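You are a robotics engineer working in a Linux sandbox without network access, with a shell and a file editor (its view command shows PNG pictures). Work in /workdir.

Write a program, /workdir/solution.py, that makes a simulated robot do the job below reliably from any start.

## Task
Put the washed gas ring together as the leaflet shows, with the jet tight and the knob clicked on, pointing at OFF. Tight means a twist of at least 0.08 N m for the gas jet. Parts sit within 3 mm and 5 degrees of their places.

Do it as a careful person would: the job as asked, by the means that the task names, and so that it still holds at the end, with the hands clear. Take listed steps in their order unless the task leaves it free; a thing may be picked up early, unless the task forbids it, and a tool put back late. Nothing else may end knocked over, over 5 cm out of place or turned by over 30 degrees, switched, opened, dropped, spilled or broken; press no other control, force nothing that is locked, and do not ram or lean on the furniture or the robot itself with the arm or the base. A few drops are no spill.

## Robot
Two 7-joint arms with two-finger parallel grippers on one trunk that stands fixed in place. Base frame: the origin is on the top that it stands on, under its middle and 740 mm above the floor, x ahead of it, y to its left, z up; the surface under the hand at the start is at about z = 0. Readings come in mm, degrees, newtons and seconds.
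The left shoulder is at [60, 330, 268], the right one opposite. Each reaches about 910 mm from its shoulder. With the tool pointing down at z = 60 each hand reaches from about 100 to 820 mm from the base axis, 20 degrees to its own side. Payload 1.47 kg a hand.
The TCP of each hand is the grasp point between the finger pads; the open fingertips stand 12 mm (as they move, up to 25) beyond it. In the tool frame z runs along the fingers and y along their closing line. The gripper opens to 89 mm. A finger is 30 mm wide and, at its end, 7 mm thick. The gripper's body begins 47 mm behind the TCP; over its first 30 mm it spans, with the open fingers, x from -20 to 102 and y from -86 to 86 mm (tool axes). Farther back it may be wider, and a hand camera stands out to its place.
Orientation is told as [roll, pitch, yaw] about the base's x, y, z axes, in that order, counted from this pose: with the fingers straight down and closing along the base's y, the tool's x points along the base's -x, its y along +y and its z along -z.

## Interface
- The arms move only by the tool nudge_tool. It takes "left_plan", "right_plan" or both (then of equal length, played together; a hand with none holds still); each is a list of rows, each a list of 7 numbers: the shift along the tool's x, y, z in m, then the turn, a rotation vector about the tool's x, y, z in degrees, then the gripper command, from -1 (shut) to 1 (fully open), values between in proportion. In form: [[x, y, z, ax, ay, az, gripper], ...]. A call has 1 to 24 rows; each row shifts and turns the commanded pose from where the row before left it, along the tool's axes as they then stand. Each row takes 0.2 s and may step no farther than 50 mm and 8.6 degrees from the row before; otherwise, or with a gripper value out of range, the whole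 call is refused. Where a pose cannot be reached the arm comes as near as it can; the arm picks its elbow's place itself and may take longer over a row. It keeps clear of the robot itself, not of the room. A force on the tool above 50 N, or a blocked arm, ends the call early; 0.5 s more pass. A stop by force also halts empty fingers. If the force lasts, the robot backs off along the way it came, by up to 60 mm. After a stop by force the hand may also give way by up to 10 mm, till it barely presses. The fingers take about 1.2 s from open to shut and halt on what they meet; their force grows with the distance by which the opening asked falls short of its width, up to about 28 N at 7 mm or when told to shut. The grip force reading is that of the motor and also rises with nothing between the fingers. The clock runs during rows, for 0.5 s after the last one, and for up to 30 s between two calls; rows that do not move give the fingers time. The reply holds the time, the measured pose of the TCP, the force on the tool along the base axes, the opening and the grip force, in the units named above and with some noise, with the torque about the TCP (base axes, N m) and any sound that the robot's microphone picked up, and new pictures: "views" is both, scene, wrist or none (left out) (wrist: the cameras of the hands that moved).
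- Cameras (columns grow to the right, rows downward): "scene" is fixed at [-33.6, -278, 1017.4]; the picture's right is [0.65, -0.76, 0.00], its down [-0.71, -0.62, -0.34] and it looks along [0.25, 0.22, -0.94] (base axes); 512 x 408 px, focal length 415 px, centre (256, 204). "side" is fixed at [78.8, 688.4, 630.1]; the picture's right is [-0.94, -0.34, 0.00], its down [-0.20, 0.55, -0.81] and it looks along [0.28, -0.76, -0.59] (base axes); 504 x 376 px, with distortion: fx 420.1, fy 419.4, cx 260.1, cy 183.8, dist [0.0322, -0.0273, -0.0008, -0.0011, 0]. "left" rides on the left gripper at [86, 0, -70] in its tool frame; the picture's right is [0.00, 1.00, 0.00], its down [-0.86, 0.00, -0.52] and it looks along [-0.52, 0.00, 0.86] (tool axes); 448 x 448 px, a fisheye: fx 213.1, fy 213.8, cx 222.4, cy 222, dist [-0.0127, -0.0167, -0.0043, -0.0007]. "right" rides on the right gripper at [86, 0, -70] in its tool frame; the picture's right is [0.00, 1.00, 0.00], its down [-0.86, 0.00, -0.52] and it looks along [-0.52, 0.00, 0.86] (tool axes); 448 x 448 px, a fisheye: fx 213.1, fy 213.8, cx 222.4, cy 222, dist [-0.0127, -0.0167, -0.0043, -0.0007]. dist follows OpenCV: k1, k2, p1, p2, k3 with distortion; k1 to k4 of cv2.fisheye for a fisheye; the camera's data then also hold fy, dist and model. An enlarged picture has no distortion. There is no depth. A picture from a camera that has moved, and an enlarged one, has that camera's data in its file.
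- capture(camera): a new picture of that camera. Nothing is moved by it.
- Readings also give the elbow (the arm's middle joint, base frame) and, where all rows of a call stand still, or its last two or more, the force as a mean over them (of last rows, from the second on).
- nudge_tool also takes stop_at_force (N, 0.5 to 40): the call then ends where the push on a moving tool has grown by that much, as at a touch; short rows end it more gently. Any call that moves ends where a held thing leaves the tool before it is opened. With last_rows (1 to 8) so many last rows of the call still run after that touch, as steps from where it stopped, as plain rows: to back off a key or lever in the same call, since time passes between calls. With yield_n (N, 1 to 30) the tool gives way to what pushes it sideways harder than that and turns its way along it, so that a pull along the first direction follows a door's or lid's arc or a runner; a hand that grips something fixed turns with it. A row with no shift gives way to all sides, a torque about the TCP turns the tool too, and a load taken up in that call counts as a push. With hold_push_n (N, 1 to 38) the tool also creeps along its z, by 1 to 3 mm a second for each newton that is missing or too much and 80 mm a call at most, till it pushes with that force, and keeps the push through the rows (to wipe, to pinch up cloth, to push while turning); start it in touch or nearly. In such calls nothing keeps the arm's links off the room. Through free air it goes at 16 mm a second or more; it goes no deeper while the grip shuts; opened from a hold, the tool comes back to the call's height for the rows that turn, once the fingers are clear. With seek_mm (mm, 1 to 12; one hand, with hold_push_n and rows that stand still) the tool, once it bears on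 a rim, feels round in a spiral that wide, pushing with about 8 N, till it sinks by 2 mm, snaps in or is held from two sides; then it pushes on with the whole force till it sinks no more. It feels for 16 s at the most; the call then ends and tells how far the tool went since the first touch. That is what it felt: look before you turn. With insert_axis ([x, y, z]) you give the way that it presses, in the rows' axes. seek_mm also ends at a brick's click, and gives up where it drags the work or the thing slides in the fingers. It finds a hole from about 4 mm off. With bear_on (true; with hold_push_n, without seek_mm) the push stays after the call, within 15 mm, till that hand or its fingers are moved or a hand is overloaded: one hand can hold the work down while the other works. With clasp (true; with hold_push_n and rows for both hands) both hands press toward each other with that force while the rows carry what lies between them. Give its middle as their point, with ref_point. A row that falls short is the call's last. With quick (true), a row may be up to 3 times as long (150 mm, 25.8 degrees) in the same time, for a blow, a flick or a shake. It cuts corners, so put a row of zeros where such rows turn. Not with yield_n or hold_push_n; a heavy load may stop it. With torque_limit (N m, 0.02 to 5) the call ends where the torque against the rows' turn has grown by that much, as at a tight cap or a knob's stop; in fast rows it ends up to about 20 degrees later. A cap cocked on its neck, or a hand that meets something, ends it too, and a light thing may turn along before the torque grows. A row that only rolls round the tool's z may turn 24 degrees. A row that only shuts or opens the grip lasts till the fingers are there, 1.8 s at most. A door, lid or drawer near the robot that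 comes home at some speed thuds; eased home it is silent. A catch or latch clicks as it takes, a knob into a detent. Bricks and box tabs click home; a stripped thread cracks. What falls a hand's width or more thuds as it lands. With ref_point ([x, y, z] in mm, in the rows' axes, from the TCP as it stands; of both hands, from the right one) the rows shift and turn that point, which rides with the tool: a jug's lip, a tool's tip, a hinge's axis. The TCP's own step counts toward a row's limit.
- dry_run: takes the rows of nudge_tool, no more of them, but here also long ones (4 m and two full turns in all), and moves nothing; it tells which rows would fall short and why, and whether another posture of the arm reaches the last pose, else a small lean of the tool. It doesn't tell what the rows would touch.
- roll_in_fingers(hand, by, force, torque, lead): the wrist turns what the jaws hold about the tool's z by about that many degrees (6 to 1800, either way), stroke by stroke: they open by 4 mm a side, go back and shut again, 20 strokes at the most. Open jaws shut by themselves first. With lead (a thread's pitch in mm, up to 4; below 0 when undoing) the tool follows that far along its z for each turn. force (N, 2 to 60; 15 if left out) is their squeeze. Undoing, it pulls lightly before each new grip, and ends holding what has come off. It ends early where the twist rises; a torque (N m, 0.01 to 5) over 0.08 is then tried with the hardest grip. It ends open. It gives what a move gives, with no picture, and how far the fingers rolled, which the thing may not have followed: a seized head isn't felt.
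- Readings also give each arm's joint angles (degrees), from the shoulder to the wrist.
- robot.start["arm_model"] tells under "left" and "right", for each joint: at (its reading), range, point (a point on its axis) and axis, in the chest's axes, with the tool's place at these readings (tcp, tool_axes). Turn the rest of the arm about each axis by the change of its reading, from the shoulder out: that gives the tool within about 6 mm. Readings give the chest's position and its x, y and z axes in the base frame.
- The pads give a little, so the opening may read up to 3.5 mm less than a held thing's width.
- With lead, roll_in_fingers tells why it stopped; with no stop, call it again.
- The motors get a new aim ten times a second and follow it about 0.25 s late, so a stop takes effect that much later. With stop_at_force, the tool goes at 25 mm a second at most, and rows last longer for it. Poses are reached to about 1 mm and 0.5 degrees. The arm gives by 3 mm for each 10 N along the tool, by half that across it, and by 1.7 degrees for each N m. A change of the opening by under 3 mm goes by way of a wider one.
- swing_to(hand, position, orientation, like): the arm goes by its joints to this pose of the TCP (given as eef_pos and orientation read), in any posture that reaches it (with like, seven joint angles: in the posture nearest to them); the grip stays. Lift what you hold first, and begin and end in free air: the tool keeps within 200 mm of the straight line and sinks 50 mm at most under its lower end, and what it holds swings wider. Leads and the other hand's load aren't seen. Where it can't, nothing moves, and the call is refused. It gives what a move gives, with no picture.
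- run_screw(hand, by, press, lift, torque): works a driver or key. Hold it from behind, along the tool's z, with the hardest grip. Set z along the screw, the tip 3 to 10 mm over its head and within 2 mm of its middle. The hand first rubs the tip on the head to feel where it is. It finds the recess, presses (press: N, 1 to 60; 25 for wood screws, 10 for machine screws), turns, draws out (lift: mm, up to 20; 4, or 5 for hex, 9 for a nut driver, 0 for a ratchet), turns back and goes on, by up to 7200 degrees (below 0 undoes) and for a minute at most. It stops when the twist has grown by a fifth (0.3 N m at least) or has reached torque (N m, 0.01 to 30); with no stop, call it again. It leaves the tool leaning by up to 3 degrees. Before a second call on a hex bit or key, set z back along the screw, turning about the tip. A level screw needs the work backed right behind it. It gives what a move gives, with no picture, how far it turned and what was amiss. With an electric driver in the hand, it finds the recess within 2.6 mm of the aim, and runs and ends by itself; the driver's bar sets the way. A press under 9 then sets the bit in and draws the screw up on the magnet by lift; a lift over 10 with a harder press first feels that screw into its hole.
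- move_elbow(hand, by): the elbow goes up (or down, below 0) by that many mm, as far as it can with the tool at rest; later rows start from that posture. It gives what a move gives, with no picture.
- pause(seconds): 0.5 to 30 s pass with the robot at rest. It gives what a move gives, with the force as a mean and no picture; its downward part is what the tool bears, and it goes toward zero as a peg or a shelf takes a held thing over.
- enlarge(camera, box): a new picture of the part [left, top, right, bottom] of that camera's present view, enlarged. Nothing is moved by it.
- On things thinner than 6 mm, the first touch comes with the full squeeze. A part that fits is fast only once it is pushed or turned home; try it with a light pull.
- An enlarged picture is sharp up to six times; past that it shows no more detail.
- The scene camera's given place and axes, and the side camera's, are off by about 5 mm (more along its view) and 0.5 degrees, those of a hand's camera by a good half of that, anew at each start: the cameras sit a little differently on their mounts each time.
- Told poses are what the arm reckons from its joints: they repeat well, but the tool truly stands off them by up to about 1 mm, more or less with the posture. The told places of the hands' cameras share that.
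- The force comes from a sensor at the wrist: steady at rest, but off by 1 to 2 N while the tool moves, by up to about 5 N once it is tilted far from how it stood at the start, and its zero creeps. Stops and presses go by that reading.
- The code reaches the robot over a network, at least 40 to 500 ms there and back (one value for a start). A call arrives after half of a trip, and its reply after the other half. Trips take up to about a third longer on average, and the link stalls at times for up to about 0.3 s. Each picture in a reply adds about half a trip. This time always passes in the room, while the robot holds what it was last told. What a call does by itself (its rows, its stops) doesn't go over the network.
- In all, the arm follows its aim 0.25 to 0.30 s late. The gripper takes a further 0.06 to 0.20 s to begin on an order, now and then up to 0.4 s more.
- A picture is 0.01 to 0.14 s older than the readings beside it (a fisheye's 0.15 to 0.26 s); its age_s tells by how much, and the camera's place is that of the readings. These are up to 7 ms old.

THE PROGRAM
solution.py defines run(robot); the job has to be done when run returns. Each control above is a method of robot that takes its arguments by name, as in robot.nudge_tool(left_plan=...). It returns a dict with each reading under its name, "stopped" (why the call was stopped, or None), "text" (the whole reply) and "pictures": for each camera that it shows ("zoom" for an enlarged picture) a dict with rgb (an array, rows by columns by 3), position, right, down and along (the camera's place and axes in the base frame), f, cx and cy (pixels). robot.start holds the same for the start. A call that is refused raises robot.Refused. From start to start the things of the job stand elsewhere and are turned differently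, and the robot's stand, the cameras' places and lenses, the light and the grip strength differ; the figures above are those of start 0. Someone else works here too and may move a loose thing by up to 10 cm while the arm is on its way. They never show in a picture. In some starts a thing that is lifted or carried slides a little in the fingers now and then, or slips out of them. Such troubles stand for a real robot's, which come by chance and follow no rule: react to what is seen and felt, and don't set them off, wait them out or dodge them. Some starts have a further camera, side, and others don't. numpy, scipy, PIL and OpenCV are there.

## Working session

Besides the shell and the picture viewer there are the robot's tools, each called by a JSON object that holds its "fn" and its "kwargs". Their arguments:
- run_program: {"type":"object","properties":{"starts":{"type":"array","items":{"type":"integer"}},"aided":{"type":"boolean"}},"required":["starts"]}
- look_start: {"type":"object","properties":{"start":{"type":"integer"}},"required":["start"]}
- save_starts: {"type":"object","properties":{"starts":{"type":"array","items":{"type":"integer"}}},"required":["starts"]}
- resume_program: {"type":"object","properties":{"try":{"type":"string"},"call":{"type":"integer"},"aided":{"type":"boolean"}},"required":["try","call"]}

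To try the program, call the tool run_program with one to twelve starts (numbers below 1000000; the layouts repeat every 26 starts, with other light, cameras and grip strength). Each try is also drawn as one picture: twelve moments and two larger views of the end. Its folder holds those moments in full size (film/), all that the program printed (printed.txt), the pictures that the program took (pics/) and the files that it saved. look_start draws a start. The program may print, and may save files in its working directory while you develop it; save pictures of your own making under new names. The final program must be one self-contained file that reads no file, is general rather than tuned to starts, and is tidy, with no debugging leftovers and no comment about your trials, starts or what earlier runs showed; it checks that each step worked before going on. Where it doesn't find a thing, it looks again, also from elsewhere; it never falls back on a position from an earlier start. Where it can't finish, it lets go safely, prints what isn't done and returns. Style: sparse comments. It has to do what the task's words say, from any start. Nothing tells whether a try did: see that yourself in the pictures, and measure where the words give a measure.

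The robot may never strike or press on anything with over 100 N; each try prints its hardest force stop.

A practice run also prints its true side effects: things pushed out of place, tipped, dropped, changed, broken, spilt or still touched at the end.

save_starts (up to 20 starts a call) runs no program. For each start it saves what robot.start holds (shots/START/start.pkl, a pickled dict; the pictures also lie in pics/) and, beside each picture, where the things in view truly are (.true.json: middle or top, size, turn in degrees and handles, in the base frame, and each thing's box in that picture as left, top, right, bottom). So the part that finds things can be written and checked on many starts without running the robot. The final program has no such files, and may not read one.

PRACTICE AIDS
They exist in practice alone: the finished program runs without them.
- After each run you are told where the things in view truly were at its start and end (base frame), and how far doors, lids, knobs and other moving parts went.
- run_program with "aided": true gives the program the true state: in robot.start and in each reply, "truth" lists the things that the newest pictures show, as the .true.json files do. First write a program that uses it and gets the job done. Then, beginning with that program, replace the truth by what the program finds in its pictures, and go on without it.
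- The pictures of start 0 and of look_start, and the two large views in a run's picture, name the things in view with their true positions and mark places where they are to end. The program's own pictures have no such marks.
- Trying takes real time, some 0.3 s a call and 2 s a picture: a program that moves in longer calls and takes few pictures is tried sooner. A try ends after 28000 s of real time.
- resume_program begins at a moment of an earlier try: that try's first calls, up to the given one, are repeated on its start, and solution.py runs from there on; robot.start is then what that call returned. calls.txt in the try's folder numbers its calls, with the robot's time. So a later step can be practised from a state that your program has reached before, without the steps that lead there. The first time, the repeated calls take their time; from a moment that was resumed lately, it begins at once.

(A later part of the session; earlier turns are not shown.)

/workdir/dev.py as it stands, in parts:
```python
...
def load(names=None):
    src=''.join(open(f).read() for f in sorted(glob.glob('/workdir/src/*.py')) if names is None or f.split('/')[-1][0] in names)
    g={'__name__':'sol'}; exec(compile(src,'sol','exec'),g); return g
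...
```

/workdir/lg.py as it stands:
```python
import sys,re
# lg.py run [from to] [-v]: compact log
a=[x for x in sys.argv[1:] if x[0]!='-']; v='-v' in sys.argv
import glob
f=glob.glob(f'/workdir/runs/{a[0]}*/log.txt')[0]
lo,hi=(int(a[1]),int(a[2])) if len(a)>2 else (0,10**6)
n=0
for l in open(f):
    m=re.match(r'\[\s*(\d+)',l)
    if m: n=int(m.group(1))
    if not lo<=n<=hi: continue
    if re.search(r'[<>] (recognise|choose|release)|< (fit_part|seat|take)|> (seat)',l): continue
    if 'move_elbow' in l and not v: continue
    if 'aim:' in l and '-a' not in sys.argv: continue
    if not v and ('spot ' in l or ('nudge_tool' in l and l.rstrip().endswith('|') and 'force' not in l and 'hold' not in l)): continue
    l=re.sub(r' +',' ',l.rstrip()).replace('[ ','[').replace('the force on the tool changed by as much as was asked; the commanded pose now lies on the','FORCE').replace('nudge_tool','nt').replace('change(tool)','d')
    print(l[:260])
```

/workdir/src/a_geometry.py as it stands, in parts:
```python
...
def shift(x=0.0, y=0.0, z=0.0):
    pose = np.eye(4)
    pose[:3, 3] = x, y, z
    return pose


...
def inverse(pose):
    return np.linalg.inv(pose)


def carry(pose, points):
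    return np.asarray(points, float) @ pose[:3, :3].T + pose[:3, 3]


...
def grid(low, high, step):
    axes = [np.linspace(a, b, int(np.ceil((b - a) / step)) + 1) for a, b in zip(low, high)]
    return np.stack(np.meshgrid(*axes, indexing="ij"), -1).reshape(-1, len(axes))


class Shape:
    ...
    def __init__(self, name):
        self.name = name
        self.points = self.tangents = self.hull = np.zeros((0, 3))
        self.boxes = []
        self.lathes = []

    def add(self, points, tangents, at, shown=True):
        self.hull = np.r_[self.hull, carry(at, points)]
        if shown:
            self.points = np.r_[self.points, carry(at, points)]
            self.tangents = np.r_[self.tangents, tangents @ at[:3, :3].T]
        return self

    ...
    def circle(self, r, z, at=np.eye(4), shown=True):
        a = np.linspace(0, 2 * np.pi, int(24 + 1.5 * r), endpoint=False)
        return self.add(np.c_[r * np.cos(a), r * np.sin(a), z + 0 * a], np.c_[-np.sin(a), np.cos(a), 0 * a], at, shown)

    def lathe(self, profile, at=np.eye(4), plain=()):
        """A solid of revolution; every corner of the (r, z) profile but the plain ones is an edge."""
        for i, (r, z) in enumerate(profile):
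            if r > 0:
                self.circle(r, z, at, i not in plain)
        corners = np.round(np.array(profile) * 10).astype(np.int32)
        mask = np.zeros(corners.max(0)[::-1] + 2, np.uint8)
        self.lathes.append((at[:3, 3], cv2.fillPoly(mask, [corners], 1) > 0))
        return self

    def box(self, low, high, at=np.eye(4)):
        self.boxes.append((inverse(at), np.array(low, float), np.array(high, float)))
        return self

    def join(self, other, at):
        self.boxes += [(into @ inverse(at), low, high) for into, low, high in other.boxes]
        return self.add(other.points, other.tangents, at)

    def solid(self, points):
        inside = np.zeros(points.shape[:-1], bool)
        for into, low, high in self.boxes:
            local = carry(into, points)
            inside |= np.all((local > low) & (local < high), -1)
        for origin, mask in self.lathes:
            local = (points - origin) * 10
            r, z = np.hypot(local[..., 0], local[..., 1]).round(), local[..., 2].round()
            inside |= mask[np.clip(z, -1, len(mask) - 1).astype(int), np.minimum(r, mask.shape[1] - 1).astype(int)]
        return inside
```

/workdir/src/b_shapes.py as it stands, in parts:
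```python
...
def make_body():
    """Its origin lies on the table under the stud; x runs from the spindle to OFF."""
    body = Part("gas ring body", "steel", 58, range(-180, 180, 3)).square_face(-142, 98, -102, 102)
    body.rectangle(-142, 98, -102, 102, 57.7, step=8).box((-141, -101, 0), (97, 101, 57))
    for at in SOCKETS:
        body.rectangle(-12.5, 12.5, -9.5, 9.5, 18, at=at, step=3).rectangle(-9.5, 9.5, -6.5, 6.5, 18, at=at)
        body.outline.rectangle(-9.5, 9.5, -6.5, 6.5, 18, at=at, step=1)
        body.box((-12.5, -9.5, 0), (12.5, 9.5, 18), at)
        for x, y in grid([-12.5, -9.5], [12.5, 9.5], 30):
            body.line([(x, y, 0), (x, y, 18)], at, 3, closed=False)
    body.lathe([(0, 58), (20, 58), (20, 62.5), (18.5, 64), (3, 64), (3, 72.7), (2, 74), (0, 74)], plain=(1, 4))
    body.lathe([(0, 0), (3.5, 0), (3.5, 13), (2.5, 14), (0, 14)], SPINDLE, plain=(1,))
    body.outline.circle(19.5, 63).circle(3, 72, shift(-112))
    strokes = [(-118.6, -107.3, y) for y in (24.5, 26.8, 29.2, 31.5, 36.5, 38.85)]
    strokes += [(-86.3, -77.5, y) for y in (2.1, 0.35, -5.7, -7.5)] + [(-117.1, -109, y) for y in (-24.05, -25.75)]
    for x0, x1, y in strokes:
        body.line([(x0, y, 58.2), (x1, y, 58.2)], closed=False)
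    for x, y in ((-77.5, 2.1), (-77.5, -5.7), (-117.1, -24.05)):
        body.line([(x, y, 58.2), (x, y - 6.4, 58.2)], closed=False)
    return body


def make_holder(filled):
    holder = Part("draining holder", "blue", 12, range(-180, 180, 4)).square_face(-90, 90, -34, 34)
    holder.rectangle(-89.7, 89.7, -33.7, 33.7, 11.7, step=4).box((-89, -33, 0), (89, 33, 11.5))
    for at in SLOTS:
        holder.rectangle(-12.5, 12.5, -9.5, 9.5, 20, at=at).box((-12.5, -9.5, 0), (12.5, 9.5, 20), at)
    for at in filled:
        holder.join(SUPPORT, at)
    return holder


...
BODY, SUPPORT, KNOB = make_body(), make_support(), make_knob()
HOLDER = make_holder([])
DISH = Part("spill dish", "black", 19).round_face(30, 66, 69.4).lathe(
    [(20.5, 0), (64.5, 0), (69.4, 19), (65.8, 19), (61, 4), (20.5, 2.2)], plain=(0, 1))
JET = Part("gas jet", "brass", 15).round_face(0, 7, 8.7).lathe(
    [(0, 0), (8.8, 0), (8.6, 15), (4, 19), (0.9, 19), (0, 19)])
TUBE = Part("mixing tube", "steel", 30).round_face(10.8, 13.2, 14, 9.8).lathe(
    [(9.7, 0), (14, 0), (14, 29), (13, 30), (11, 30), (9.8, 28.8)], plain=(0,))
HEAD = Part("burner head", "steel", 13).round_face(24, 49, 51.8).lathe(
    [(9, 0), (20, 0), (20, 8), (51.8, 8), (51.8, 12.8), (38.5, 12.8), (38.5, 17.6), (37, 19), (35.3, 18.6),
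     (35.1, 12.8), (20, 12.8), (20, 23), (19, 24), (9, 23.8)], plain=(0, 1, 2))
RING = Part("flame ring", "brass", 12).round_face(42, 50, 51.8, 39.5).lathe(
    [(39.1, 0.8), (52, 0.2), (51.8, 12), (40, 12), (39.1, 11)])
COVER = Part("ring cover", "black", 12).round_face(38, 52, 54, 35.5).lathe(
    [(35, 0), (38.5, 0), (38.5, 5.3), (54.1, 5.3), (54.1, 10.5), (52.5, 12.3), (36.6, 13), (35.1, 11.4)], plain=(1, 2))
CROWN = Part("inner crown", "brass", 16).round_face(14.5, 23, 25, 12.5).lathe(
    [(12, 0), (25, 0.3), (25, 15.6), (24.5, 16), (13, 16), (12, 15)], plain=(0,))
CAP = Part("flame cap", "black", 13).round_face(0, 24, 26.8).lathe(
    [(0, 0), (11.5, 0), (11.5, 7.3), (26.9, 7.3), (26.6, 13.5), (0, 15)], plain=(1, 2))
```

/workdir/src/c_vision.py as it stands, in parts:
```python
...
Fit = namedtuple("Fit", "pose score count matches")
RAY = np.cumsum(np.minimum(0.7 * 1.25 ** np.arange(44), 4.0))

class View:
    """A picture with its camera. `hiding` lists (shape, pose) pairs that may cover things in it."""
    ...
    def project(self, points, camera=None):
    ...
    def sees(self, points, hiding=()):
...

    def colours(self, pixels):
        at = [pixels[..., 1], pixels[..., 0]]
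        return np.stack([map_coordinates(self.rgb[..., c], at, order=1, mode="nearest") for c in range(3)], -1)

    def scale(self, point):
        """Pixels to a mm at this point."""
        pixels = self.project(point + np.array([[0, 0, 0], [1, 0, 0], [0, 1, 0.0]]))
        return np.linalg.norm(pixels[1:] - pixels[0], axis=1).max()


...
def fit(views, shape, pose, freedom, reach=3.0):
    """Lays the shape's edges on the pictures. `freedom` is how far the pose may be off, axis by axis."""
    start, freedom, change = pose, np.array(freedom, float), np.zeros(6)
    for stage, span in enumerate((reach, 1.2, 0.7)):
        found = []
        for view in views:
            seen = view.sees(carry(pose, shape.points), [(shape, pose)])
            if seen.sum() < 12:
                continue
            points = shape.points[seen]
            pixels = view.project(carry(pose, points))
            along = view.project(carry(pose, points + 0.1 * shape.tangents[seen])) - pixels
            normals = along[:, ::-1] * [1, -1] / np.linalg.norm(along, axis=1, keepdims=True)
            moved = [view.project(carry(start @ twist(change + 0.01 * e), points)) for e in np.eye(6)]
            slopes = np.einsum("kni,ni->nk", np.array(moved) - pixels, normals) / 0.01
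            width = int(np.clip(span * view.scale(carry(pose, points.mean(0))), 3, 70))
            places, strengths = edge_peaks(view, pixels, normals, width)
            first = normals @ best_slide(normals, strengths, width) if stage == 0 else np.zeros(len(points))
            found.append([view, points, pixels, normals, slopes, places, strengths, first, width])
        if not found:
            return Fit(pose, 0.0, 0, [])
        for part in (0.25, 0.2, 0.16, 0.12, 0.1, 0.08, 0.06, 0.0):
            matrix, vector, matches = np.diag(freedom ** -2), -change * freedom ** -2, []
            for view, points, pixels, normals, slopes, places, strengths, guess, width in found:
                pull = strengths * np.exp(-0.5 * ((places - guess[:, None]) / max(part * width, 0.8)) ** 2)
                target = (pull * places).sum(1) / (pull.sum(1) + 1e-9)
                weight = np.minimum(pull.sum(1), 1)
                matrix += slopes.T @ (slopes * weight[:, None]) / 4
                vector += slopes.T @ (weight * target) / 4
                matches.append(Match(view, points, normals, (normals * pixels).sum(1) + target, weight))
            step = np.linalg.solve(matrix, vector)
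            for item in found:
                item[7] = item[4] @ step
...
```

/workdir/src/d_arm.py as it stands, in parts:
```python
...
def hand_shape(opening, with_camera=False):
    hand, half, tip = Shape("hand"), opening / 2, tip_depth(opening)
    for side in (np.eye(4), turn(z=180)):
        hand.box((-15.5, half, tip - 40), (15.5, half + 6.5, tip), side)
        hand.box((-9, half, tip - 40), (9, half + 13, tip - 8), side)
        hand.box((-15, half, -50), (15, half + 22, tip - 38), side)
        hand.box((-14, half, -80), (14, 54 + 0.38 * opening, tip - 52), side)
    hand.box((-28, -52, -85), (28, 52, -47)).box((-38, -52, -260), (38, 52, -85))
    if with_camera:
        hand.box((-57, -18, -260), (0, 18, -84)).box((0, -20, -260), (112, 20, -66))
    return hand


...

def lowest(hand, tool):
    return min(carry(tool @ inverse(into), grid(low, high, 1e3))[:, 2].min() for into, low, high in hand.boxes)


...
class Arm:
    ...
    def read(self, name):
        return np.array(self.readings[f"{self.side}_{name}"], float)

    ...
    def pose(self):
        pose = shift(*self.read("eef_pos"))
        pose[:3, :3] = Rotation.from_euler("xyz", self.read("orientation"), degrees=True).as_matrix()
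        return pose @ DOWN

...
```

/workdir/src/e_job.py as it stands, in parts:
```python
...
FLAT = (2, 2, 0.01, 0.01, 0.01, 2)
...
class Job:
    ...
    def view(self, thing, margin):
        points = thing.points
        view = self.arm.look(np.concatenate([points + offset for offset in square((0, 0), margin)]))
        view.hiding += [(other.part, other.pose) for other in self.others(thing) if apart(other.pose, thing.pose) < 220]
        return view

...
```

View /workdir/runs/025_start64/film.png

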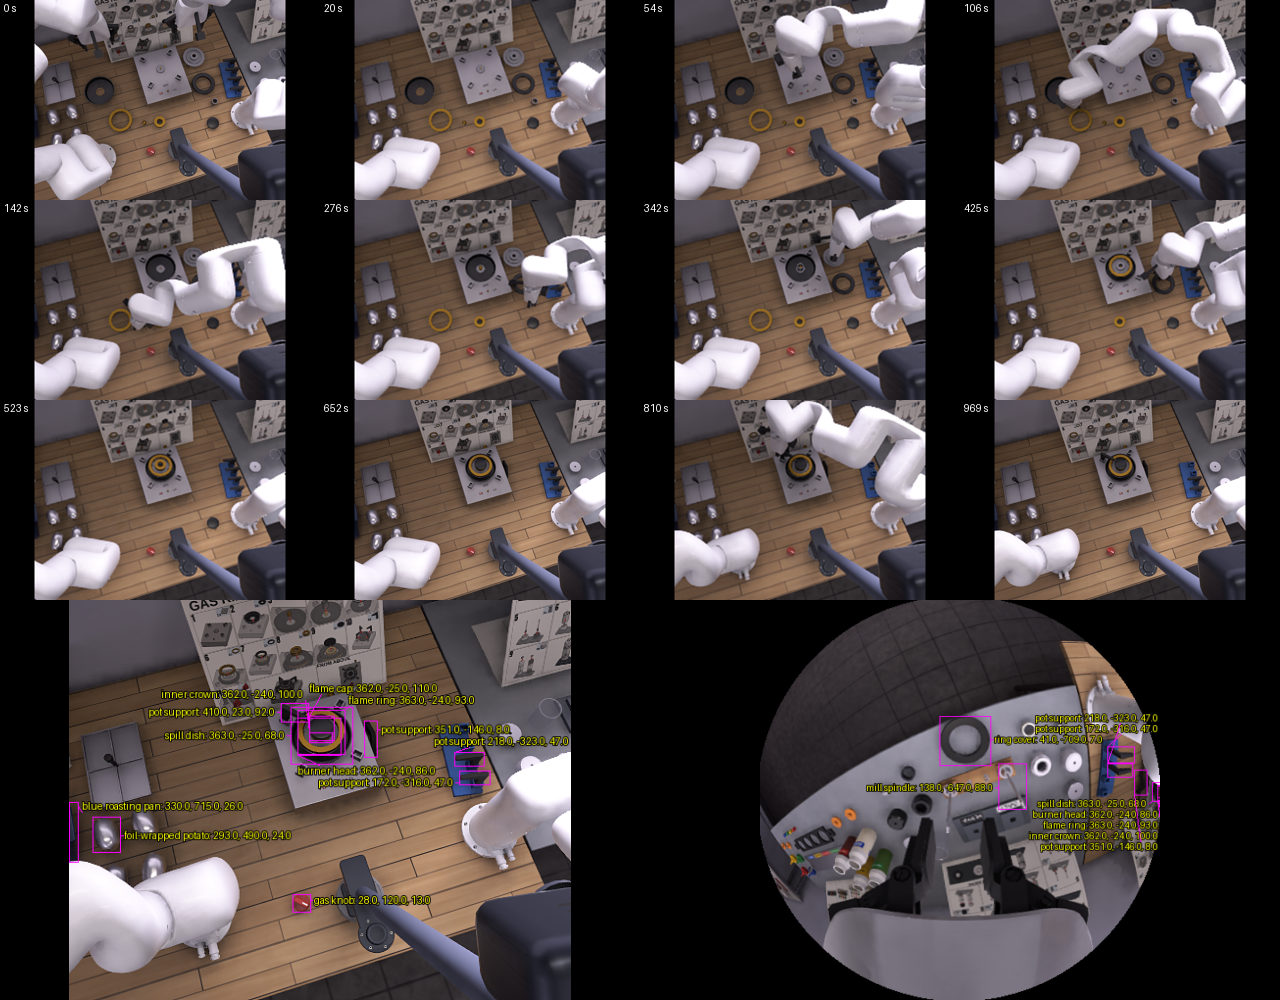

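```bash
cd /workdir && python3 lg.py 025_start64 204 220 -v | cut -c1-330; for s in 58 57 73 52 61 66; do python3 lg.py 025_start$s -v | grep -B4 "FIT is_seated inner crown" | cut -c1-150 | grep -v "is_seated inner crown\[" ; done; grep -A14 "fit_part gas jet" runs/025_start64/log.txt | head -0; python3 lg.py 025_start64 68 76 | cut -c1-400
```

```text
[204 455.5] nt r 2 [140.1 47.8 41.3] [0.1 0.1 -29.9] F [0.2 -0.1 0.2] T [0.01 0.04 0.01] w 61.7 E 554 |
[205 457.3] nt r 4 {'stop_at_force': 8} [139.6 47.8 32.8] [0.1 0.1 -29.8] F [0.6 0. 0.2] T [-0.01 0.1 0.01] w 61.7 E 550 |
[206 459.0] nt r 1 [139.7 48. 32.9] [0.1 0.1 -29.8] F [0.4 0. 0.4] T [-0.02 0.04 0.01] w 49.7 E 550 |
[207 461.2] nt r 4 [139.4 47.8 56.8] [0.1 0.1 -29.9] F [0.4 -0.1 -1.2] T [0.01 0.05 0.01] w 49.7 E 558 |
[208 462.9] FIT inspect_load inner crown score 0.85 n 213 d [0.89 0.42 -0.87 -0.18 -0.04 0. ] in body [-221.86 72.73 24.76 0.13 -0.13 -0.47]
[208 462.9] > insert inner crown[138.7 48.29 24.78 0.13 -0.13 -0.11] gas ring body[361.01 -23.06 0. 0. 0. 0.36] . 6 3.8 -3.8
[210 462.9] nt r 13 [361.3 -24.5 148.2] [0.1 -0.1 -59.4] F [0.3 -0.2 -1.1] T [0.03 0.06 0.01] w 49.7 E 561 |
[211 467.6] FIT sight gas ring body score 0.65 n 474 d [-0.79 0.54 0. 0. 0. 0.07] in body [0.87 -0.41 0. -0. 0. -0.07]
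[212 467.6] FIT inspect_load inner crown score 0.86 n 214 d [0.02 -0.02 0.04 -0.02 0.03 -0. ] in body [-0.93 -0.34 116.13 -0.01 -0.3 -29.9 ]
[213 467.6] nt r 2 [362.5 -24.5 147.7] [-0.2 0.3 -59.4] F [0.6 -0.2 -1.1] T [0.02 0.09 0.01] w 49.7 E 561 |
[214 470.1] nt r 4 {'stop_at_force': 8} [362.7 -24.3 133. ] [-0.2 0.3 -59.4] F [0.3 -0.2 -0.9] T [0.02 0.04 0. ] w 49.7 E 561 |
[215 471.7] nt r 6 {'stop_at_force': 8} [362.9 -24. 129.4] [-0.2 0.2 -59.5] F [-1.4 -1.9 5. ] T [-0.08 0.04 -0.03] w 49.7 E 559 |
[216 473.8] FIT inspect_load inner crown score 0.84 n 214 d [0.05 -0. -0.05 0.02 0.02 -0. ] in body [0.42 0.25 97.38 -0.02 0.15 -30. ]
[217 473.8] nt r 8 {'hold_push_n': 12, 'insert_axis': [-0.001875723741079182, 0.0016634654548342489, 0.9999968572666176], 'seek_mm': 3} [362.8 -23.1 123.7] [0.1 1.1 -59.8] F [-2. 0.7 5.8] T [0. 0.07 0.03] w 49.7 E 560 | the right tool went since the first touc
[217 491.4] < insert inner crown[362.1 -21.8 91.71 0.84 0.59 -30.01] gas ring body[361.88 -23.47 0. 0. 0. 0.28] = None
[218 491.4] nt r 1 [362.5 -23.2 122.8] [0.1 1. -59.9] F [0.3 -0.1 -2.6] T [0.01 0.05 0. ] w 56.4 E 559 |
[219 493.7] nt r 3 [363.4 -23.8 160.2] [0.1 0.9 -59.1] F [0. 0.1 -1.7] T [-0.03 0.02 0. ] w 57.1 E 561 |
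[219 495.2] > is_seated inner crown[361.83 -21.94 90.8 0.77 0.52 -30.11] inner crown
[220 495.2] FIT is_seated inner crown score 0.57 n 228 d [0.42 1.34 -1.07 -0.09 0.07 -0. ] in body [0.95 1.03 93.08 0.11 -0.01 -30.11]
[220 495.2] < is_seated inner crown[361.88 -23.47 92. -0. 0. -29.83] = True
[220 495.2] > fit_part flame cap
[283 518.5] < insert inner crown[411.69 -375.14 95.78 0.2 -0.05 74.93] gas ring body[411.89 -375.3 -0. -0. 0. 0.01] = None
[284 518.5] nt r 1 [412.1 -374.9 128.5] [-0.3 0.1 -150.3] F [-0.3 0.9 0.8] T [-0.03 -0.08 0.01] w 56.4 E 540 |
[285 519.6] nt r 3 [411.7 -375.1 168. ] [-0.2 0.1 -150.3] F [-0.5 0.3 -0.3] T [-0.05 -0.05 0. ] w 56.9 E 533 |
[286 520.9] FIT is_seated inner crown score 0.86 n 228 d [0.17 -0. 0.01 -0.12 -0.03 0. ] in body [0.14 0.09 91.99 -0.12 0.05 74.93]
[190 388.4] < insert inner crown[411.94 -24.98 95.54 -0.07 -0.06 -15.1 ] gas ring body[411.81 -25.07 0. -0. 0. -0.04] = None
[191 388.4] nt r 1 [411.8 -24.9 128.7] [-0.1 0.1 120. ] F [-0.8 -0.4 0.4] T [0.06 -0.11 0.01] w 56.8 E 553 |
[192 389.6] nt r 3 [411.8 -25. 168.7] [-0.1 0. 120. ] F [-0.5 -0.5 0.3] T [0.06 -0.07 0.01] w 56.8 E 557 |
[193 390.9] FIT is_seated inner crown score 0.83 n 228 d [0.07 -0.52 0.14 -0.1 -0.06 0. ] in body [0.48 0.2 91.86 -0.01 0.12 -15.1 ]
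[185 401.8] < insert inner crown[361.68 -25.1 95.26 0.37 0. -14.8 ] gas ring body[361.5 -24.83 0. 0. 0. 0.07] = None
[186 401.8] nt r 1 [362. -25.4 128.6] [-0.4 0.2 150.3] F [0.1 0.1 -0.3] T [-0.03 0.02 0. ] w 57.2 E 561 |
[187 402.9] nt r 3 [362.4 -25.8 168.9] [-0.3 0.2 150.3] F [-0.2 -0.2 -0.4] T [-0.01 -0.02 -0.01] w 57.2 E 562 |
[188 404.3] FIT is_seated inner crown score 0.77 n 228 d [0.74 -0.23 0.16 0.08 -0.18 0. ] in body [0.76 -0.17 91.84 0.15 0.14 -14.8 ]
[224 422.9] < insert inner crown[412.39 -74.73 95.26 -0.19 -0.17 90.01] gas ring body[411.72 -75.08 -0. -0. -0. -0. ] = None
[225 422.9] nt r 1 [412.1 -75.3 128.7] [-0.3 -0.1 89.9] F [0. 0.2 0.8] T [-0.02 -0.05 -0.01] w 57.1 E 560 |
[226 424.1] nt r 3 [411.9 -75.6 169.2] [-0.4 -0.2 89.9] F [-0.4 -0.2 0.1] T [0.01 -0.08 0. ] w 57.1 E 563 |
[227 425.4] FIT is_seated inner crown score 0.76 n 228 d [-0.63 -1.12 -0.12 -0.03 -0.06 -0. ] in body [1.12 0.63 92.13 0.07 -0.02 90.01]
[209 412.6] < insert inner crown[413.03 -174.49 95.93 0.06 -0.22 30.11] gas ring body[412.14 -174.85 -0. 0. -0. 0.09] = None
[210 412.6] nt r 1 [413. -175.1 129.1] [-0.1 0. 105.3] F [0.4 -0.2 -0.3] T [0.05 0.05 0.01] w 56.4 E 564 |
[211 413.7] nt r 3 [413. -175.4 169.5] [-0.2 0. 105.3] F [0.4 -0.1 0.2] T [0.03 0.07 0. ] w 56.8 E 565 |
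[212 415.0] FIT is_seated inner crown score 0.82 n 228 d [-0.1 -1.15 0.14 0.05 -0.03 -0. ] in body [1.08 0.4 91.86 0.03 -0.05 30.11]
[205 493.8] < insert inner crown[361.54 -25.01 95.95 -0.04 -0.12 -29.69] gas ring body[361.72 -24.81 0. -0. 0. 0.13] = None
[206 493.8] nt r 1 [361.5 -25. 129.1] [0.1 0.1 0. ] F [0.6 0.1 0. ] T [0.01 0.06 0.02] w 57.2 E 561 |
[207 495.4] nt r 3 [361.3 -24.8 169. ] [0.2 0. 0. ] F [0.1 -0.4 0. ] T [0.07 0. 0. ] w 57.2 E 564 |
[208 497.0] FIT is_seated inner crown score 0.80 n 228 d [0.32 0.04 -0.22 0.03 -0.07 0. ] in body [-0.32 0.04 92.22 -0.01 -0.08 -29.99]
[68 147.9] FIT inspect_load gas jet score 0.74 n 105 d [0.17 -0.05 -0.13 0.09 -0.05 0. ] in body [1.35 -1.27 92.74 0.19 0.06 -30.1 ]
[70 150.3] nt r 4 {'stop_at_force': 8} [361.6 -24.4 103.8] [-0.2 0.2 -180. ] F [0.6 0.2 -0.1] T [-0.05 0.09 0.01] w 17.5 E 556 |
[71 152.0] nt r 18 {'stop_at_force': 8} [361.2 -23.2 96.1] [-0.2 0.2 -180. ] F [-0.8 1.5 1.2] T [0. 0.09 0. ] w 17.5 E 555 | stopped in row 10 (right hand): FORCE row's line, as far along as the tool got
[71 154.9] < insert gas jet[361.62 -23.05 69.14 0.19 0.06 -30.1 ] gas ring body[361.97 -23.68 0. 0. 0. -0. ] = None
[71 154.9] > tighten
[72 154.9] roll_in_fingers r 0 {'hand': 'right', 'by': 1800, 'force': 15, 'torque': 0.15, 'lead': 1.0} [360.6 -23.1 91.3] [0.4 0.4 29.2] F [0.5 0. -0.1] T [0. 0.08 0.01] w 27.1 E 448 | fingers rolled: 1050.0 strokes: 7
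[73 217.5] roll_in_fingers r 0 {'hand': 'right', 'by': 1800, 'force': 15, 'torque': 0.15, 'lead': 1.0} [361.9 -22.8 90.8] [-0.2 -0.8 -143.9] F [0.5 0.1 0. ] T [-0.02 0.08 0.01] w 26.4 E 541 | fingers rolled: 392.0 strokes: 5 stopped: the twist at the wrist ros
[73 261.7] < tighten = None
[75 264.8] > is_seated gas jet[361.77 -22.81 63.74 -0.38 0.95 6. ] gas jet
[76 264.8] FIT is_seated gas jet score 0.85 n 108 d [0.12 -1.05 -0.67 -0.14 -0.14 0. ] in body [-0.51 0.92 64.67 -0.19 0.04 5.99]
[76 264.8] < is_seated gas jet[361.97 -23.68 64. 0. 0. 5.99] = True
[76 264.8] > fit_part mixing tube
```

```bash
cd /workdir && cat mont.py | head -20; python3 lg.py 025_start73 | grep -B3 "TROUBLE in take" | cut -c1-160;  python3 lg.py 025_start66 | grep -B3 "TROUBLE in take" | cut -c1-160; python3 mont.py m.png 4 0 400 runs/025_start64/f225_sight_cap.jpg runs/025_start73/f215_sight_cap.jpg runs/025_start66/f228_sight_cap.jpg runs/025_start66/f261_sight_cap.jpg runs/025_start64/f211_sight_body.jpg runs/025_start64/f220_is_seated_crown.jpg runs/025_start64/f146_sight_ring.jpg runs/025_start64/f399_sight_support.jpg
```

```text
import sys,os
from PIL import Image, ImageDraw
def mont(fs,out,cols=3,rot=0,sz=448):
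    rows=(len(fs)+cols-1)//cols
    im=Image.new('RGB',(sz*cols,sz*rows))
    for i,f in enumerate(fs):
        a=Image.open(f).convert('RGB').rotate(rot); k=sz/max(a.size); a=a.resize((int(a.size[0]*k),int(a.size[1]*k)),Image.LANCZOS)
        ImageDraw.Draw(a).text((3,3),'/'.join(f.split('/')[-3:])[-45:],fill=(0,255,0))
        im.paste(a,((i%cols)*sz,(i//cols)*sz))
    im.save(out)
if __name__=='__main__':
    mont(sys.argv[5:],sys.argv[1],int(sys.argv[2]),int(sys.argv[3]),int(sys.argv[4]))
[212 441.8] FIT sight flame cap score 0.62 n 86 d [0.73 0.19 0. 0. 0. -0. ] in body [-166.77 202.47 -0.01 -0. -0. -34.62]
[212 441.8] FIT sight flame cap score 0.62 n 86 d [0.27 0.5 0. 0. 0. -0. ] in body [-166.77 202.47 -0.01 -0. -0. -34.62]
[215 444.0] FIT sight flame cap score 0.40 n 86 d [-0.14 -0.36 0. -0. 0. -0. ] in body [-167.15 202.56 -0.01 -0. -0. -34.61]
[215 444.0] ! TROUBLE in take the flame cap is not where it was
[225 517.4] FIT sight flame cap score 0.63 n 89 d [0.16 0.02 -0.09 -0. 0. -0. ] in body [-315.07 -199.66 -0.01 0. -0. -0.13]
[225 517.4] FIT sight flame cap score 0.63 n 89 d [0.17 0.02 -0.1 -0. 0. -0. ] in body [-315.07 -199.65 -0.01 0. -0. -0.13]
[228 520.3] FIT sight flame cap score 0.05 n 89 d [3.46 -0.38 -2.01 0. -0. 0. ] in body [-314.84 -195.64 -0.01 0. -0. -0.13]
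[228 520.3] ! TROUBLE in take the flame cap is not where it was
--
[258 574.1] FIT sight flame cap score 0.72 n 86 d [0.59 -0.11 -0. 0. 0. -0. ] in body [-146.29 189.17 -0. 0. -0. -17.58]
[258 574.1] FIT sight flame cap score 0.72 n 86 d [0.06 0.06 0. 0. 0. -0. ] in body [-146.29 189.17 -0. 0. -0. -17.58]
[261 577.2] FIT sight flame cap score 0.40 n 86 d [0.45 0.37 0. -0. 0. -0. ] in body [-145.79 189.49 -0. 0. -0. -17.58]
[261 577.2] ! TROUBLE in take the flame cap is not where it was
```

View /workdir/m.png

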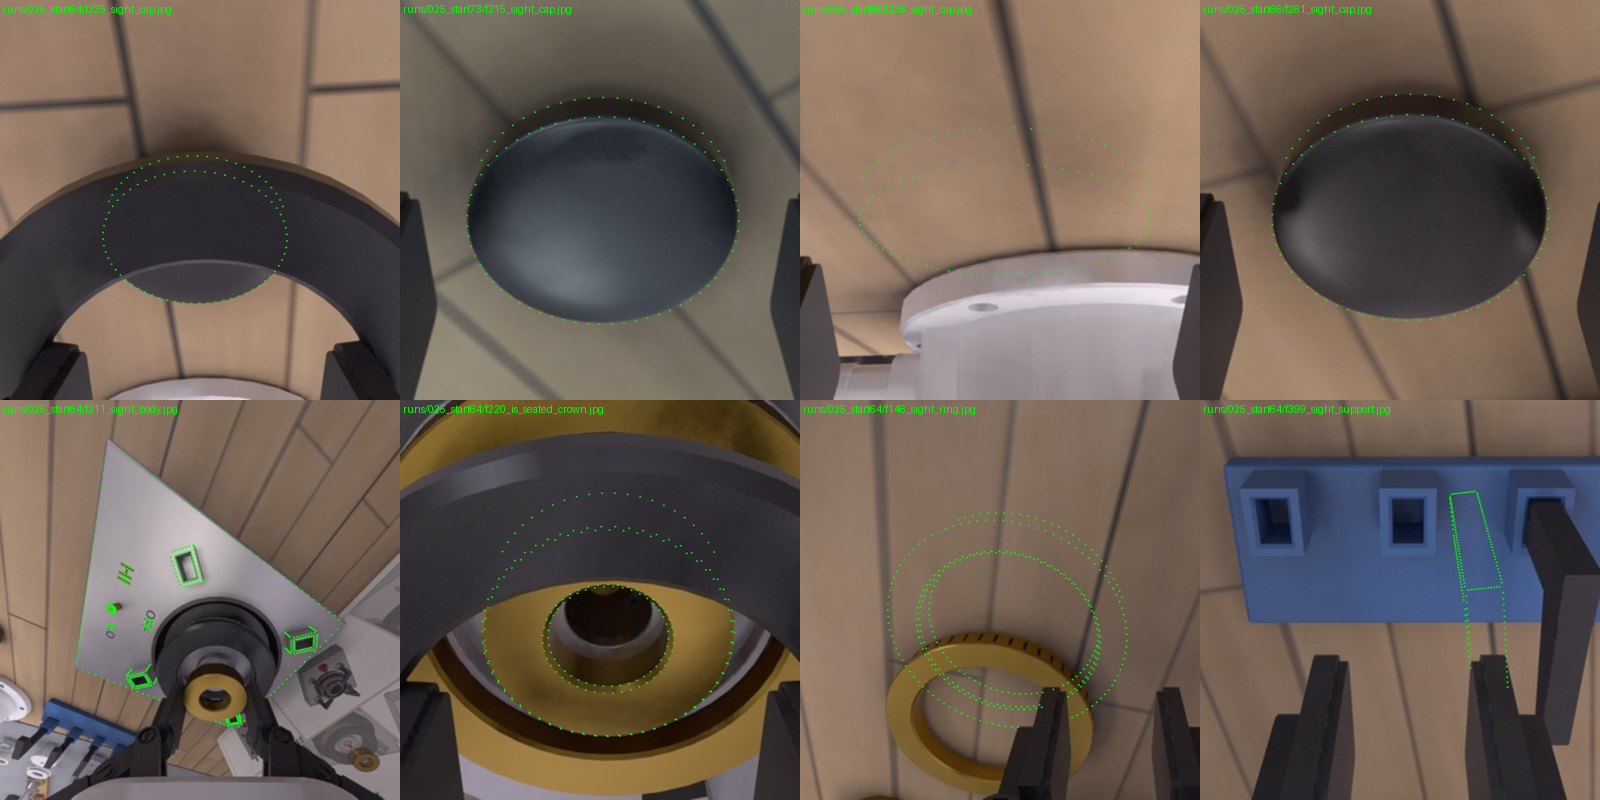

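```bash
cd /workdir && cp -r src src_old2 && cat dev.py | head -60; python3 - <<'EOF'
import json
d=json.load(open('/workdir/shots/16/pics/000_scene.true.json'))
print([t for t in d['things'] if t['name'] in('pot support','gas jet')][:2])
EOF
nproc; free -g | head -2
```

```text
import glob,pickle
def load(names=None):
    src=''.join(open(f).read() for f in sorted(glob.glob('/workdir/src/*.py')) if names is None or f.split('/')[-1][0] in names)
    g={'__name__':'sol'}; exec(compile(src,'sol','exec'),g); return g
L=lambda n,r='004': pickle.load(open(f'/workdir/runs/{r}_start0/{n}.pkl','rb'))
def overlay(G,view,shape,pose,up=2,text=''):
    import cv2,numpy as np
    im=cv2.resize((255*(view.rgb/255)**0.7).astype(np.uint8),None,fx=up,fy=up,interpolation=cv2.INTER_CUBIC)
    P=G['carry'](pose,shape.points); seen=view.sees(P,[(shape,pose)])
    for u in view.project(P[seen]): cv2.circle(im,tuple(np.round(((u+.5)*up-.5)*8).astype(int)),8,(0,255,0),-1,cv2.LINE_AA,3)
    cv2.putText(im,text,(5,20),0,0.6,(255,255,0),2)
    return im
def sheet(ims,out='m.png',cols=3):
    import cv2,numpy as np
    h=max(i.shape[0] for i in ims); w=max(i.shape[1] for i in ims)
    S=np.zeros((h*((len(ims)+cols-1)//cols),w*cols,3),np.uint8)
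    for k,i in enumerate(ims): S[k//cols*h:k//cols*h+i.shape[0],k%cols*w:k%cols*w+i.shape[1]]=i
    cv2.imwrite('/workdir/'+out,S[:,:,::-1])
def gn(res,x,iters=3,c=0.6,nrob=None):
    import numpy as np
    for _ in range(iters):
        r=res(x); J=np.array([(res(x+1e-3*e)-r)/1e-3 for e in np.eye(len(x))]).T
        dx=np.zeros(len(x))
        for k in range(6):
            e=r+J@dx; w=1/(1+(e/c)**2) if k else np.ones(len(e))
            if nrob: w[nrob:]=1
            dx=-np.linalg.solve(J.T@(J*w[:,None]),J.T@(w*r))
        x=x+dx
    return x,np.median(np.abs(res(x)[:nrob]))
[{'name': 'pot support', 'centre': [295.0, -479.0, 47.0], 'size': [62.0, 10.0, 70.0], 'yaw': -93.0, 'tilt': 1, 'foot_top_z': [11.0, 82.0], 'box': [308, 125, 325, 145]}, {'name': 'pot support', 'centre': [341.0, -481.0, 47.0], 'size': [62.0, 10.0, 70.0], 'yaw': -93.0, 'tilt': 1, 'foot_top_z': [11.0, 82.0], 'box': [294, 115, 310, 135]}]
2
               total        used        free      shared  buff/cache   available
Mem:               3           0           3           0           0           3
```

```bash
cd /workdir && python3 - <<'EOF'
p='src/a_geometry.py'; s=open(p).read()
s=s.replace('''        for i, (r, z) in enumerate(profile):
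            if r > 0:
                self.circle(r, z, at, i not in plain)
''','''        for i, (a, b) in enumerate(zip(profile, np.roll(profile, -1, 0))):
            for k, (r, z) in enumerate(np.linspace(a, b, int(np.hypot(*(b - a)) / 4) + 1, endpoint=False)):
                if r > 0:
                    self.circle(r, z, at, k == 0 and i not in plain)
            if abs(b[1] - a[1]) > 4 and a[0] > 0:
                self.walls.append((at[:3, 3], np.array(a), b))
''')
s=s.replace('''        self.boxes = []
        self.lathes = []
''','''        self.boxes, self.lathes, self.walls = [], [], []
''')
s=s.replace('''    def box(self, low, high, at=np.eye(4)):
        self.boxes.append((inverse(at), np.array(low, float), np.array(high, float)))
        return self
''','''    def box(self, low, high, at=np.eye(4), step=4.0):
        self.boxes.append((inverse(at), np.array(low, float), np.array(high, float)))
        points = grid(low, high, step)
        return self.add(points[np.any((points == low) | (points == high), 1)], None, at, shown=False)
''')
s=s.replace('''    def solid(self, points):''','''    def edges(self, eye):
        """Points and tangents of the edges, with the outlines that round walls show to an eye at this place."""
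        points, tangents = [self.points], [self.tangents]
        for origin, a, b in self.walls:
            (x, y, z), (dr, dz) = eye - origin, b - a
            cosine = (a[0] + (z - a[1]) * dr / dz) / (np.hypot(x, y) + 1e-6)
            for side in (1, -1) if abs(cosine) < 0.9 else ():
                angle = np.arctan2(y, x) + side * np.arccos(cosine)
                plane = np.array([[np.cos(angle), np.sin(angle), 0], [0, 0, 1]])
                line = np.linspace(a, b, int(abs(dz) / 1.5) + 2)[1:-1] + (0.15, 0)
                points.append(origin + line @ plane)
                tangents.append(np.tile((b - a) @ plane / np.hypot(dr, dz), (len(line), 1)))
        return np.concatenate(points), np.concatenate(tangents)

    def solid(self, points):''')
open(p,'w').write(s)
p='src/b_shapes.py'; s=open(p).read()
s=s.replace(".box((-141, -101, 0), (97, 101, 57))",".box((-141, -101, 0), (97, 101, 57), step=8)")
s=s.replace(".box((-89, -33, 0), (89, 33, 11.5))",".box((-89, -33, 0), (89, 33, 11.5), step=8)")
open(p,'w').write(s)
p='src/c_vision.py'; s=open(p).read()
s=s.replace('''            seen = view.sees(carry(pose, shape.points), [(shape, pose)])
            if seen.sum() < 12:
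                continue
            points = shape.points[seen]
            pixels = view.project(carry(pose, points))
            along = view.project(carry(pose, points + 0.1 * shape.tangents[seen])) - pixels
            normals = along[:, ::-1] * [1, -1] / np.linalg.norm(along, axis=1, keepdims=True)
''','''            points, pixels, normals = view.edges(shape, pose)
            if len(points) < 12:
                continue
''')
s=s.replace('''    def colours(self, pixels):''','''    def edges(self, shape, pose):
        """The shape's edge points that are in sight, with their pixels and their normals in the picture."""
        points, tangents = shape.edges(carry(inverse(pose), self.pose[:3, 3]))
        seen = self.sees(carry(pose, points), [(shape, pose)])
        pixels = self.project(carry(pose, points[seen]))
        along = self.project(carry(pose, points[seen] + 0.1 * tangents[seen])) - pixels
        return points[seen], pixels, along[:, ::-1] * [1, -1] / (np.linalg.norm(along, axis=1, keepdims=True) + 1e-9)

    def colours(self, pixels):''')
s=s.replace("width = int(np.clip(span * view.scale(carry(pose, points.mean(0))), 3, 70))","scale = view.scale(carry(pose, points.mean(0)))\n            width = int(np.clip(span * scale, 3, 70))")
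s=s.replace("found.append([view, points, pixels, normals, slopes, places, strengths, first, width])","found.append([view, points, pixels, normals, slopes, places, strengths, first, width, scale])")
s=s.replace("strengths, guess, width in found:","strengths, guess, width, scale in found:")
s=s.replace("max(part * width, 0.8)) ** 2)","max(part * width, 0.8, TOL * scale)) ** 2)")
s=s.replace("RAY = np","TOL = 0.25\nRAY = np")
open(p,'w').write(s)
p='src/d_arm.py'; s=open(p).read()
s=s.replace('''        hand.box((-15.5, half, tip - 40), (15.5, half + 6.5, tip), side)
        hand.box((-9, half, tip - 40), (9, half + 13, tip - 8), side)
        hand.box((-15, half, -50), (15, half + 22, tip - 38), side)
        hand.box((-14, half, -80), (14, 54 + 0.38 * opening, tip - 52), side)
    hand.box((-28, -52, -85), (28, 52, -47)).box((-38, -52, -260), (38, 52, -85))
    if with_camera:
        hand.box((-57, -18, -260), (0, 18, -84)).box((0, -20, -260), (112, 20, -66))
''','''        hand.box((-15.5, half, tip - 40), (15.5, half + 6.5, tip), side, 15)
        hand.box((-9, half, tip - 40), (9, half + 13, tip - 8), side, 15)
        hand.box((-15, half, -50), (15, half + 22, tip - 38), side, 15)
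        hand.box((-14, half, -80), (14, 54 + 0.38 * opening, tip - 52), side, 15)
    hand.box((-28, -52, -85), (28, 52, -47), step=20).box((-38, -52, -260), (38, 52, -85), step=20)
    if with_camera:
        hand.box((-57, -18, -260), (0, 18, -84), step=20).box((0, -20, -260), (112, 20, -66), step=20)
''')
s=s.replace('''def lowest(hand, tool):
    return min(carry(tool @ inverse(into), grid(low, high, 1e3))[:, 2].min() for into, low, high in hand.boxes)''','''def lowest(shape, pose):
    return (shape.hull @ pose[2, :3]).min() + pose[2, 3]''')
open(p,'w').write(s)
EOF
cat > t_fit.py <<'EOF'
import dev,glob,pickle,numpy as np,collections,sys
G=dev.load(); globals().update(G)
PARTS={p.name:p for p in (BODY,HOLDER,SUPPORT,KNOB,DISH,JET,TUBE,HEAD,RING,COVER,CROWN,CAP)}
def getview(d):
    v=View.__new__(View); v.rgb=d['rgb'].astype(np.float32); v.pose=d['pose']; v.focal=d['focal']; v.centre=d['centre']; v.model=None; v.dist=None; v.size=np.array(v.rgb.shape[1::-1])
    v.hiding=[(hand_shape(d['width']) if n=='hand' else PARTS[n],p) for n,p in d['hiding']]
    return v
if __name__=='__main__':
  R=collections.defaultdict(list)
  for f in sorted(glob.glob('runs/025_start[56][8162]/f*.pkl')+glob.glob('runs/025_start73/f*.pkl')):
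    d=pickle.load(open(f,'rb')); v=getview(d); who=f.split('/')[-1][5:-4]
    fr={'si':FLAT,'in':(2,2,1,2,2,2),'is':(1,1,2,2,2,3)}[who[:2]]
    row=[]
    for tol in (0,0.2,0.3):
        G['TOL']=tol; r=fit([v],PARTS[d['name']],d['start'],fr,5 if who[:2]=='si' else 4); row+=[r.score,np.linalg.norm(r.pose[:3,3]-d['end'][:3,3])]
    w=fit([v],PARTS[d['name']],shift(14,9)@d['start'],fr,4); row.append(w.score)
    R[who].append(row)
  for k,v in sorted(R.items()):
    v=np.array(v); print(f"{k:22s} n{len(v):3d}"," | ".join(f"min {v[:,i].min():.2f} med {np.median(v[:,i]):.2f} d {v[:,i+1].max():.1f}" for i in (0,2,4)),f"wrong max {v[:,6].max():.2f}")
EOF
time python3 t_fit.py
```

```text
real	0m0.509s
user	0m0.586s
sys	0m0.025s
```

```bash
cd /workdir && sed -i "s/^G=dev.load(); globals().update(G)/G=dev.load(); globals().update({k:v for k,v in G.items() if k[:2]!='__'})/" t_fit.py && time python3 t_fit.py
```

```text
inspect_load_cap       n 18 min 0.66 med 0.73 d 0.2 | min 0.67 med 0.78 d 0.2 | min 0.77 med 0.86 d 0.3 wrong max 0.43
inspect_load_cover     n 10 min 0.40 med 0.70 d 0.1 | min 0.40 med 0.70 d 0.1 | min 0.43 med 0.72 d 0.1 wrong max 0.28
inspect_load_crown     n 14 min 0.76 med 0.81 d 0.2 | min 0.80 med 0.84 d 0.2 | min 0.86 med 0.89 d 0.2 wrong max 0.48
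inspect_load_dish      n 13 min 0.32 med 0.69 d 2.4 | min 0.32 med 0.69 d 2.4 | min 0.32 med 0.69 d 2.4 wrong max 0.30
inspect_load_head      n 10 min 0.61 med 0.67 d 0.1 | min 0.61 med 0.67 d 0.1 | min 0.65 med 0.70 d 0.1 wrong max 0.26
inspect_load_jet       n 13 min 0.65 med 0.72 d 0.3 | min 0.87 med 0.91 d 0.4 | min 0.94 med 0.96 d 0.5 wrong max 0.83
inspect_load_knob      n 14 min 0.67 med 0.80 d 0.4 | min 0.78 med 0.89 d 0.2 | min 0.84 med 0.93 d 0.4 wrong max 0.66
inspect_load_ring      n 11 min 0.75 med 0.79 d 0.1 | min 0.75 med 0.79 d 0.1 | min 0.76 med 0.82 d 0.1 wrong max 0.33
inspect_load_support   n 49 min 0.61 med 0.75 d 0.0 | min 0.61 med 0.76 d 0.5 | min 0.68 med 0.83 d 0.7 wrong max 0.72
inspect_load_tube      n 12 min 0.65 med 0.72 d 0.5 | min 0.81 med 0.83 d 0.6 | min 0.86 med 0.90 d 0.6 wrong max 0.67
is_seated_cap          n  5 min 0.70 med 0.74 d 0.2 | min 0.78 med 0.81 d 0.2 | min 0.86 med 0.89 d 0.3 wrong max 0.42
is_seated_cover        n  5 min 0.64 med 0.68 d 0.0 | min 0.64 med 0.68 d 0.0 | min 0.66 med 0.70 d 0.0 wrong max 0.31
is_seated_crown        n  5 min 0.74 med 0.80 d 0.1 | min 0.81 med 0.86 d 0.2 | min 0.86 med 0.91 d 0.3 wrong max 0.42
is_seated_dish         n  6 min 0.76 med 0.77 d 0.0 | min 0.76 med 0.77 d 0.0 | min 0.76 med 0.77 d 0.0 wrong max 0.26
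is_seated_head         n  5 min 0.64 med 0.71 d 0.1 | min 0.64 med 0.71 d 0.1 | min 0.69 med 0.74 d 0.1 wrong max 0.26
is_seated_jet          n  5 min 0.73 med 0.80 d 0.3 | min 0.86 med 0.90 d 0.3 | min 0.92 med 0.94 d 0.4 wrong max 0.63
is_seated_knob         n  5 min 0.64 med 0.69 d 0.3 | min 0.78 med 0.83 d 0.2 | min 0.85 med 0.91 d 0.2 wrong max 0.50
is_seated_ring         n  5 min 0.71 med 0.76 d 0.1 | min 0.71 med 0.76 d 0.1 | min 0.74 med 0.80 d 0.1 wrong max 0.40
is_seated_support      n 20 min 0.52 med 0.72 d 0.6 | min 0.53 med 0.73 d 0.6 | min 0.63 med 0.79 d 1.1 wrong max 0.80
is_seated_tube         n  5 min 0.68 med 0.76 d 0.5 | min 0.78 med 0.85 d 0.4 | min 0.84 med 0.89 d 0.4 wrong max 0.60
sight_body             n 66 min 0.60 med 0.72 d 0.1 | min 0.60 med 0.72 d 0.1 | min 0.60 med 0.72 d 0.1 wrong max 0.31
sight_cap              n 25 min 0.06 med 0.59 d 0.8 | min 0.09 med 0.61 d 1.2 | min 0.17 med 0.74 d 4.0 wrong max 0.41
sight_cover            n 10 min 0.57 med 0.63 d 0.0 | min 0.57 med 0.63 d 0.0 | min 0.57 med 0.66 d 0.0 wrong max 0.28
sight_crown            n 14 min 0.64 med 0.72 d 0.0 | min 0.64 med 0.79 d 0.0 | min 0.72 med 0.83 d 0.0 wrong max 0.36
sight_dish             n 12 min 0.26 med 0.50 d 1.9 | min 0.26 med 0.50 d 1.9 | min 0.26 med 0.50 d 1.9 wrong max 0.24
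sight_head             n 10 min 0.57 med 0.69 d 0.0 | min 0.57 med 0.69 d 0.0 | min 0.63 med 0.72 d 0.0 wrong max 0.25
sight_holder           n  1 min 0.64 med 0.64 d 0.0 | min 0.64 med 0.64 d 0.0 | min 0.65 med 0.65 d 0.0 wrong max 0.19
sight_jet              n 15 min 0.70 med 0.78 d 0.0 | min 0.80 med 0.89 d 0.1 | min 0.88 med 0.93 d 0.1 wrong max 0.42
sight_knob             n 14 min 0.44 med 0.66 d 0.1 | min 0.44 med 0.78 d 0.1 | min 0.79 med 0.85 d 0.2 wrong max 0.44
sight_ring             n 12 min 0.55 med 0.64 d 0.0 | min 0.55 med 0.64 d 0.0 | min 0.59 med 0.66 d 0.1 wrong max 0.28
sight_support          n 42 min 0.72 med 0.82 d 0.0 | min 0.75 med 0.84 d 0.1 | min 0.79 med 0.90 d 0.3 wrong max 0.55
sight_tube             n 12 min 0.62 med 0.68 d 0.0 | min 0.64 med 0.75 d 0.1 | min 0.71 med 0.83 d 0.1 wrong max 0.62
real	1m33.898s
user	1m48.108s
sys	0m0.387s
```

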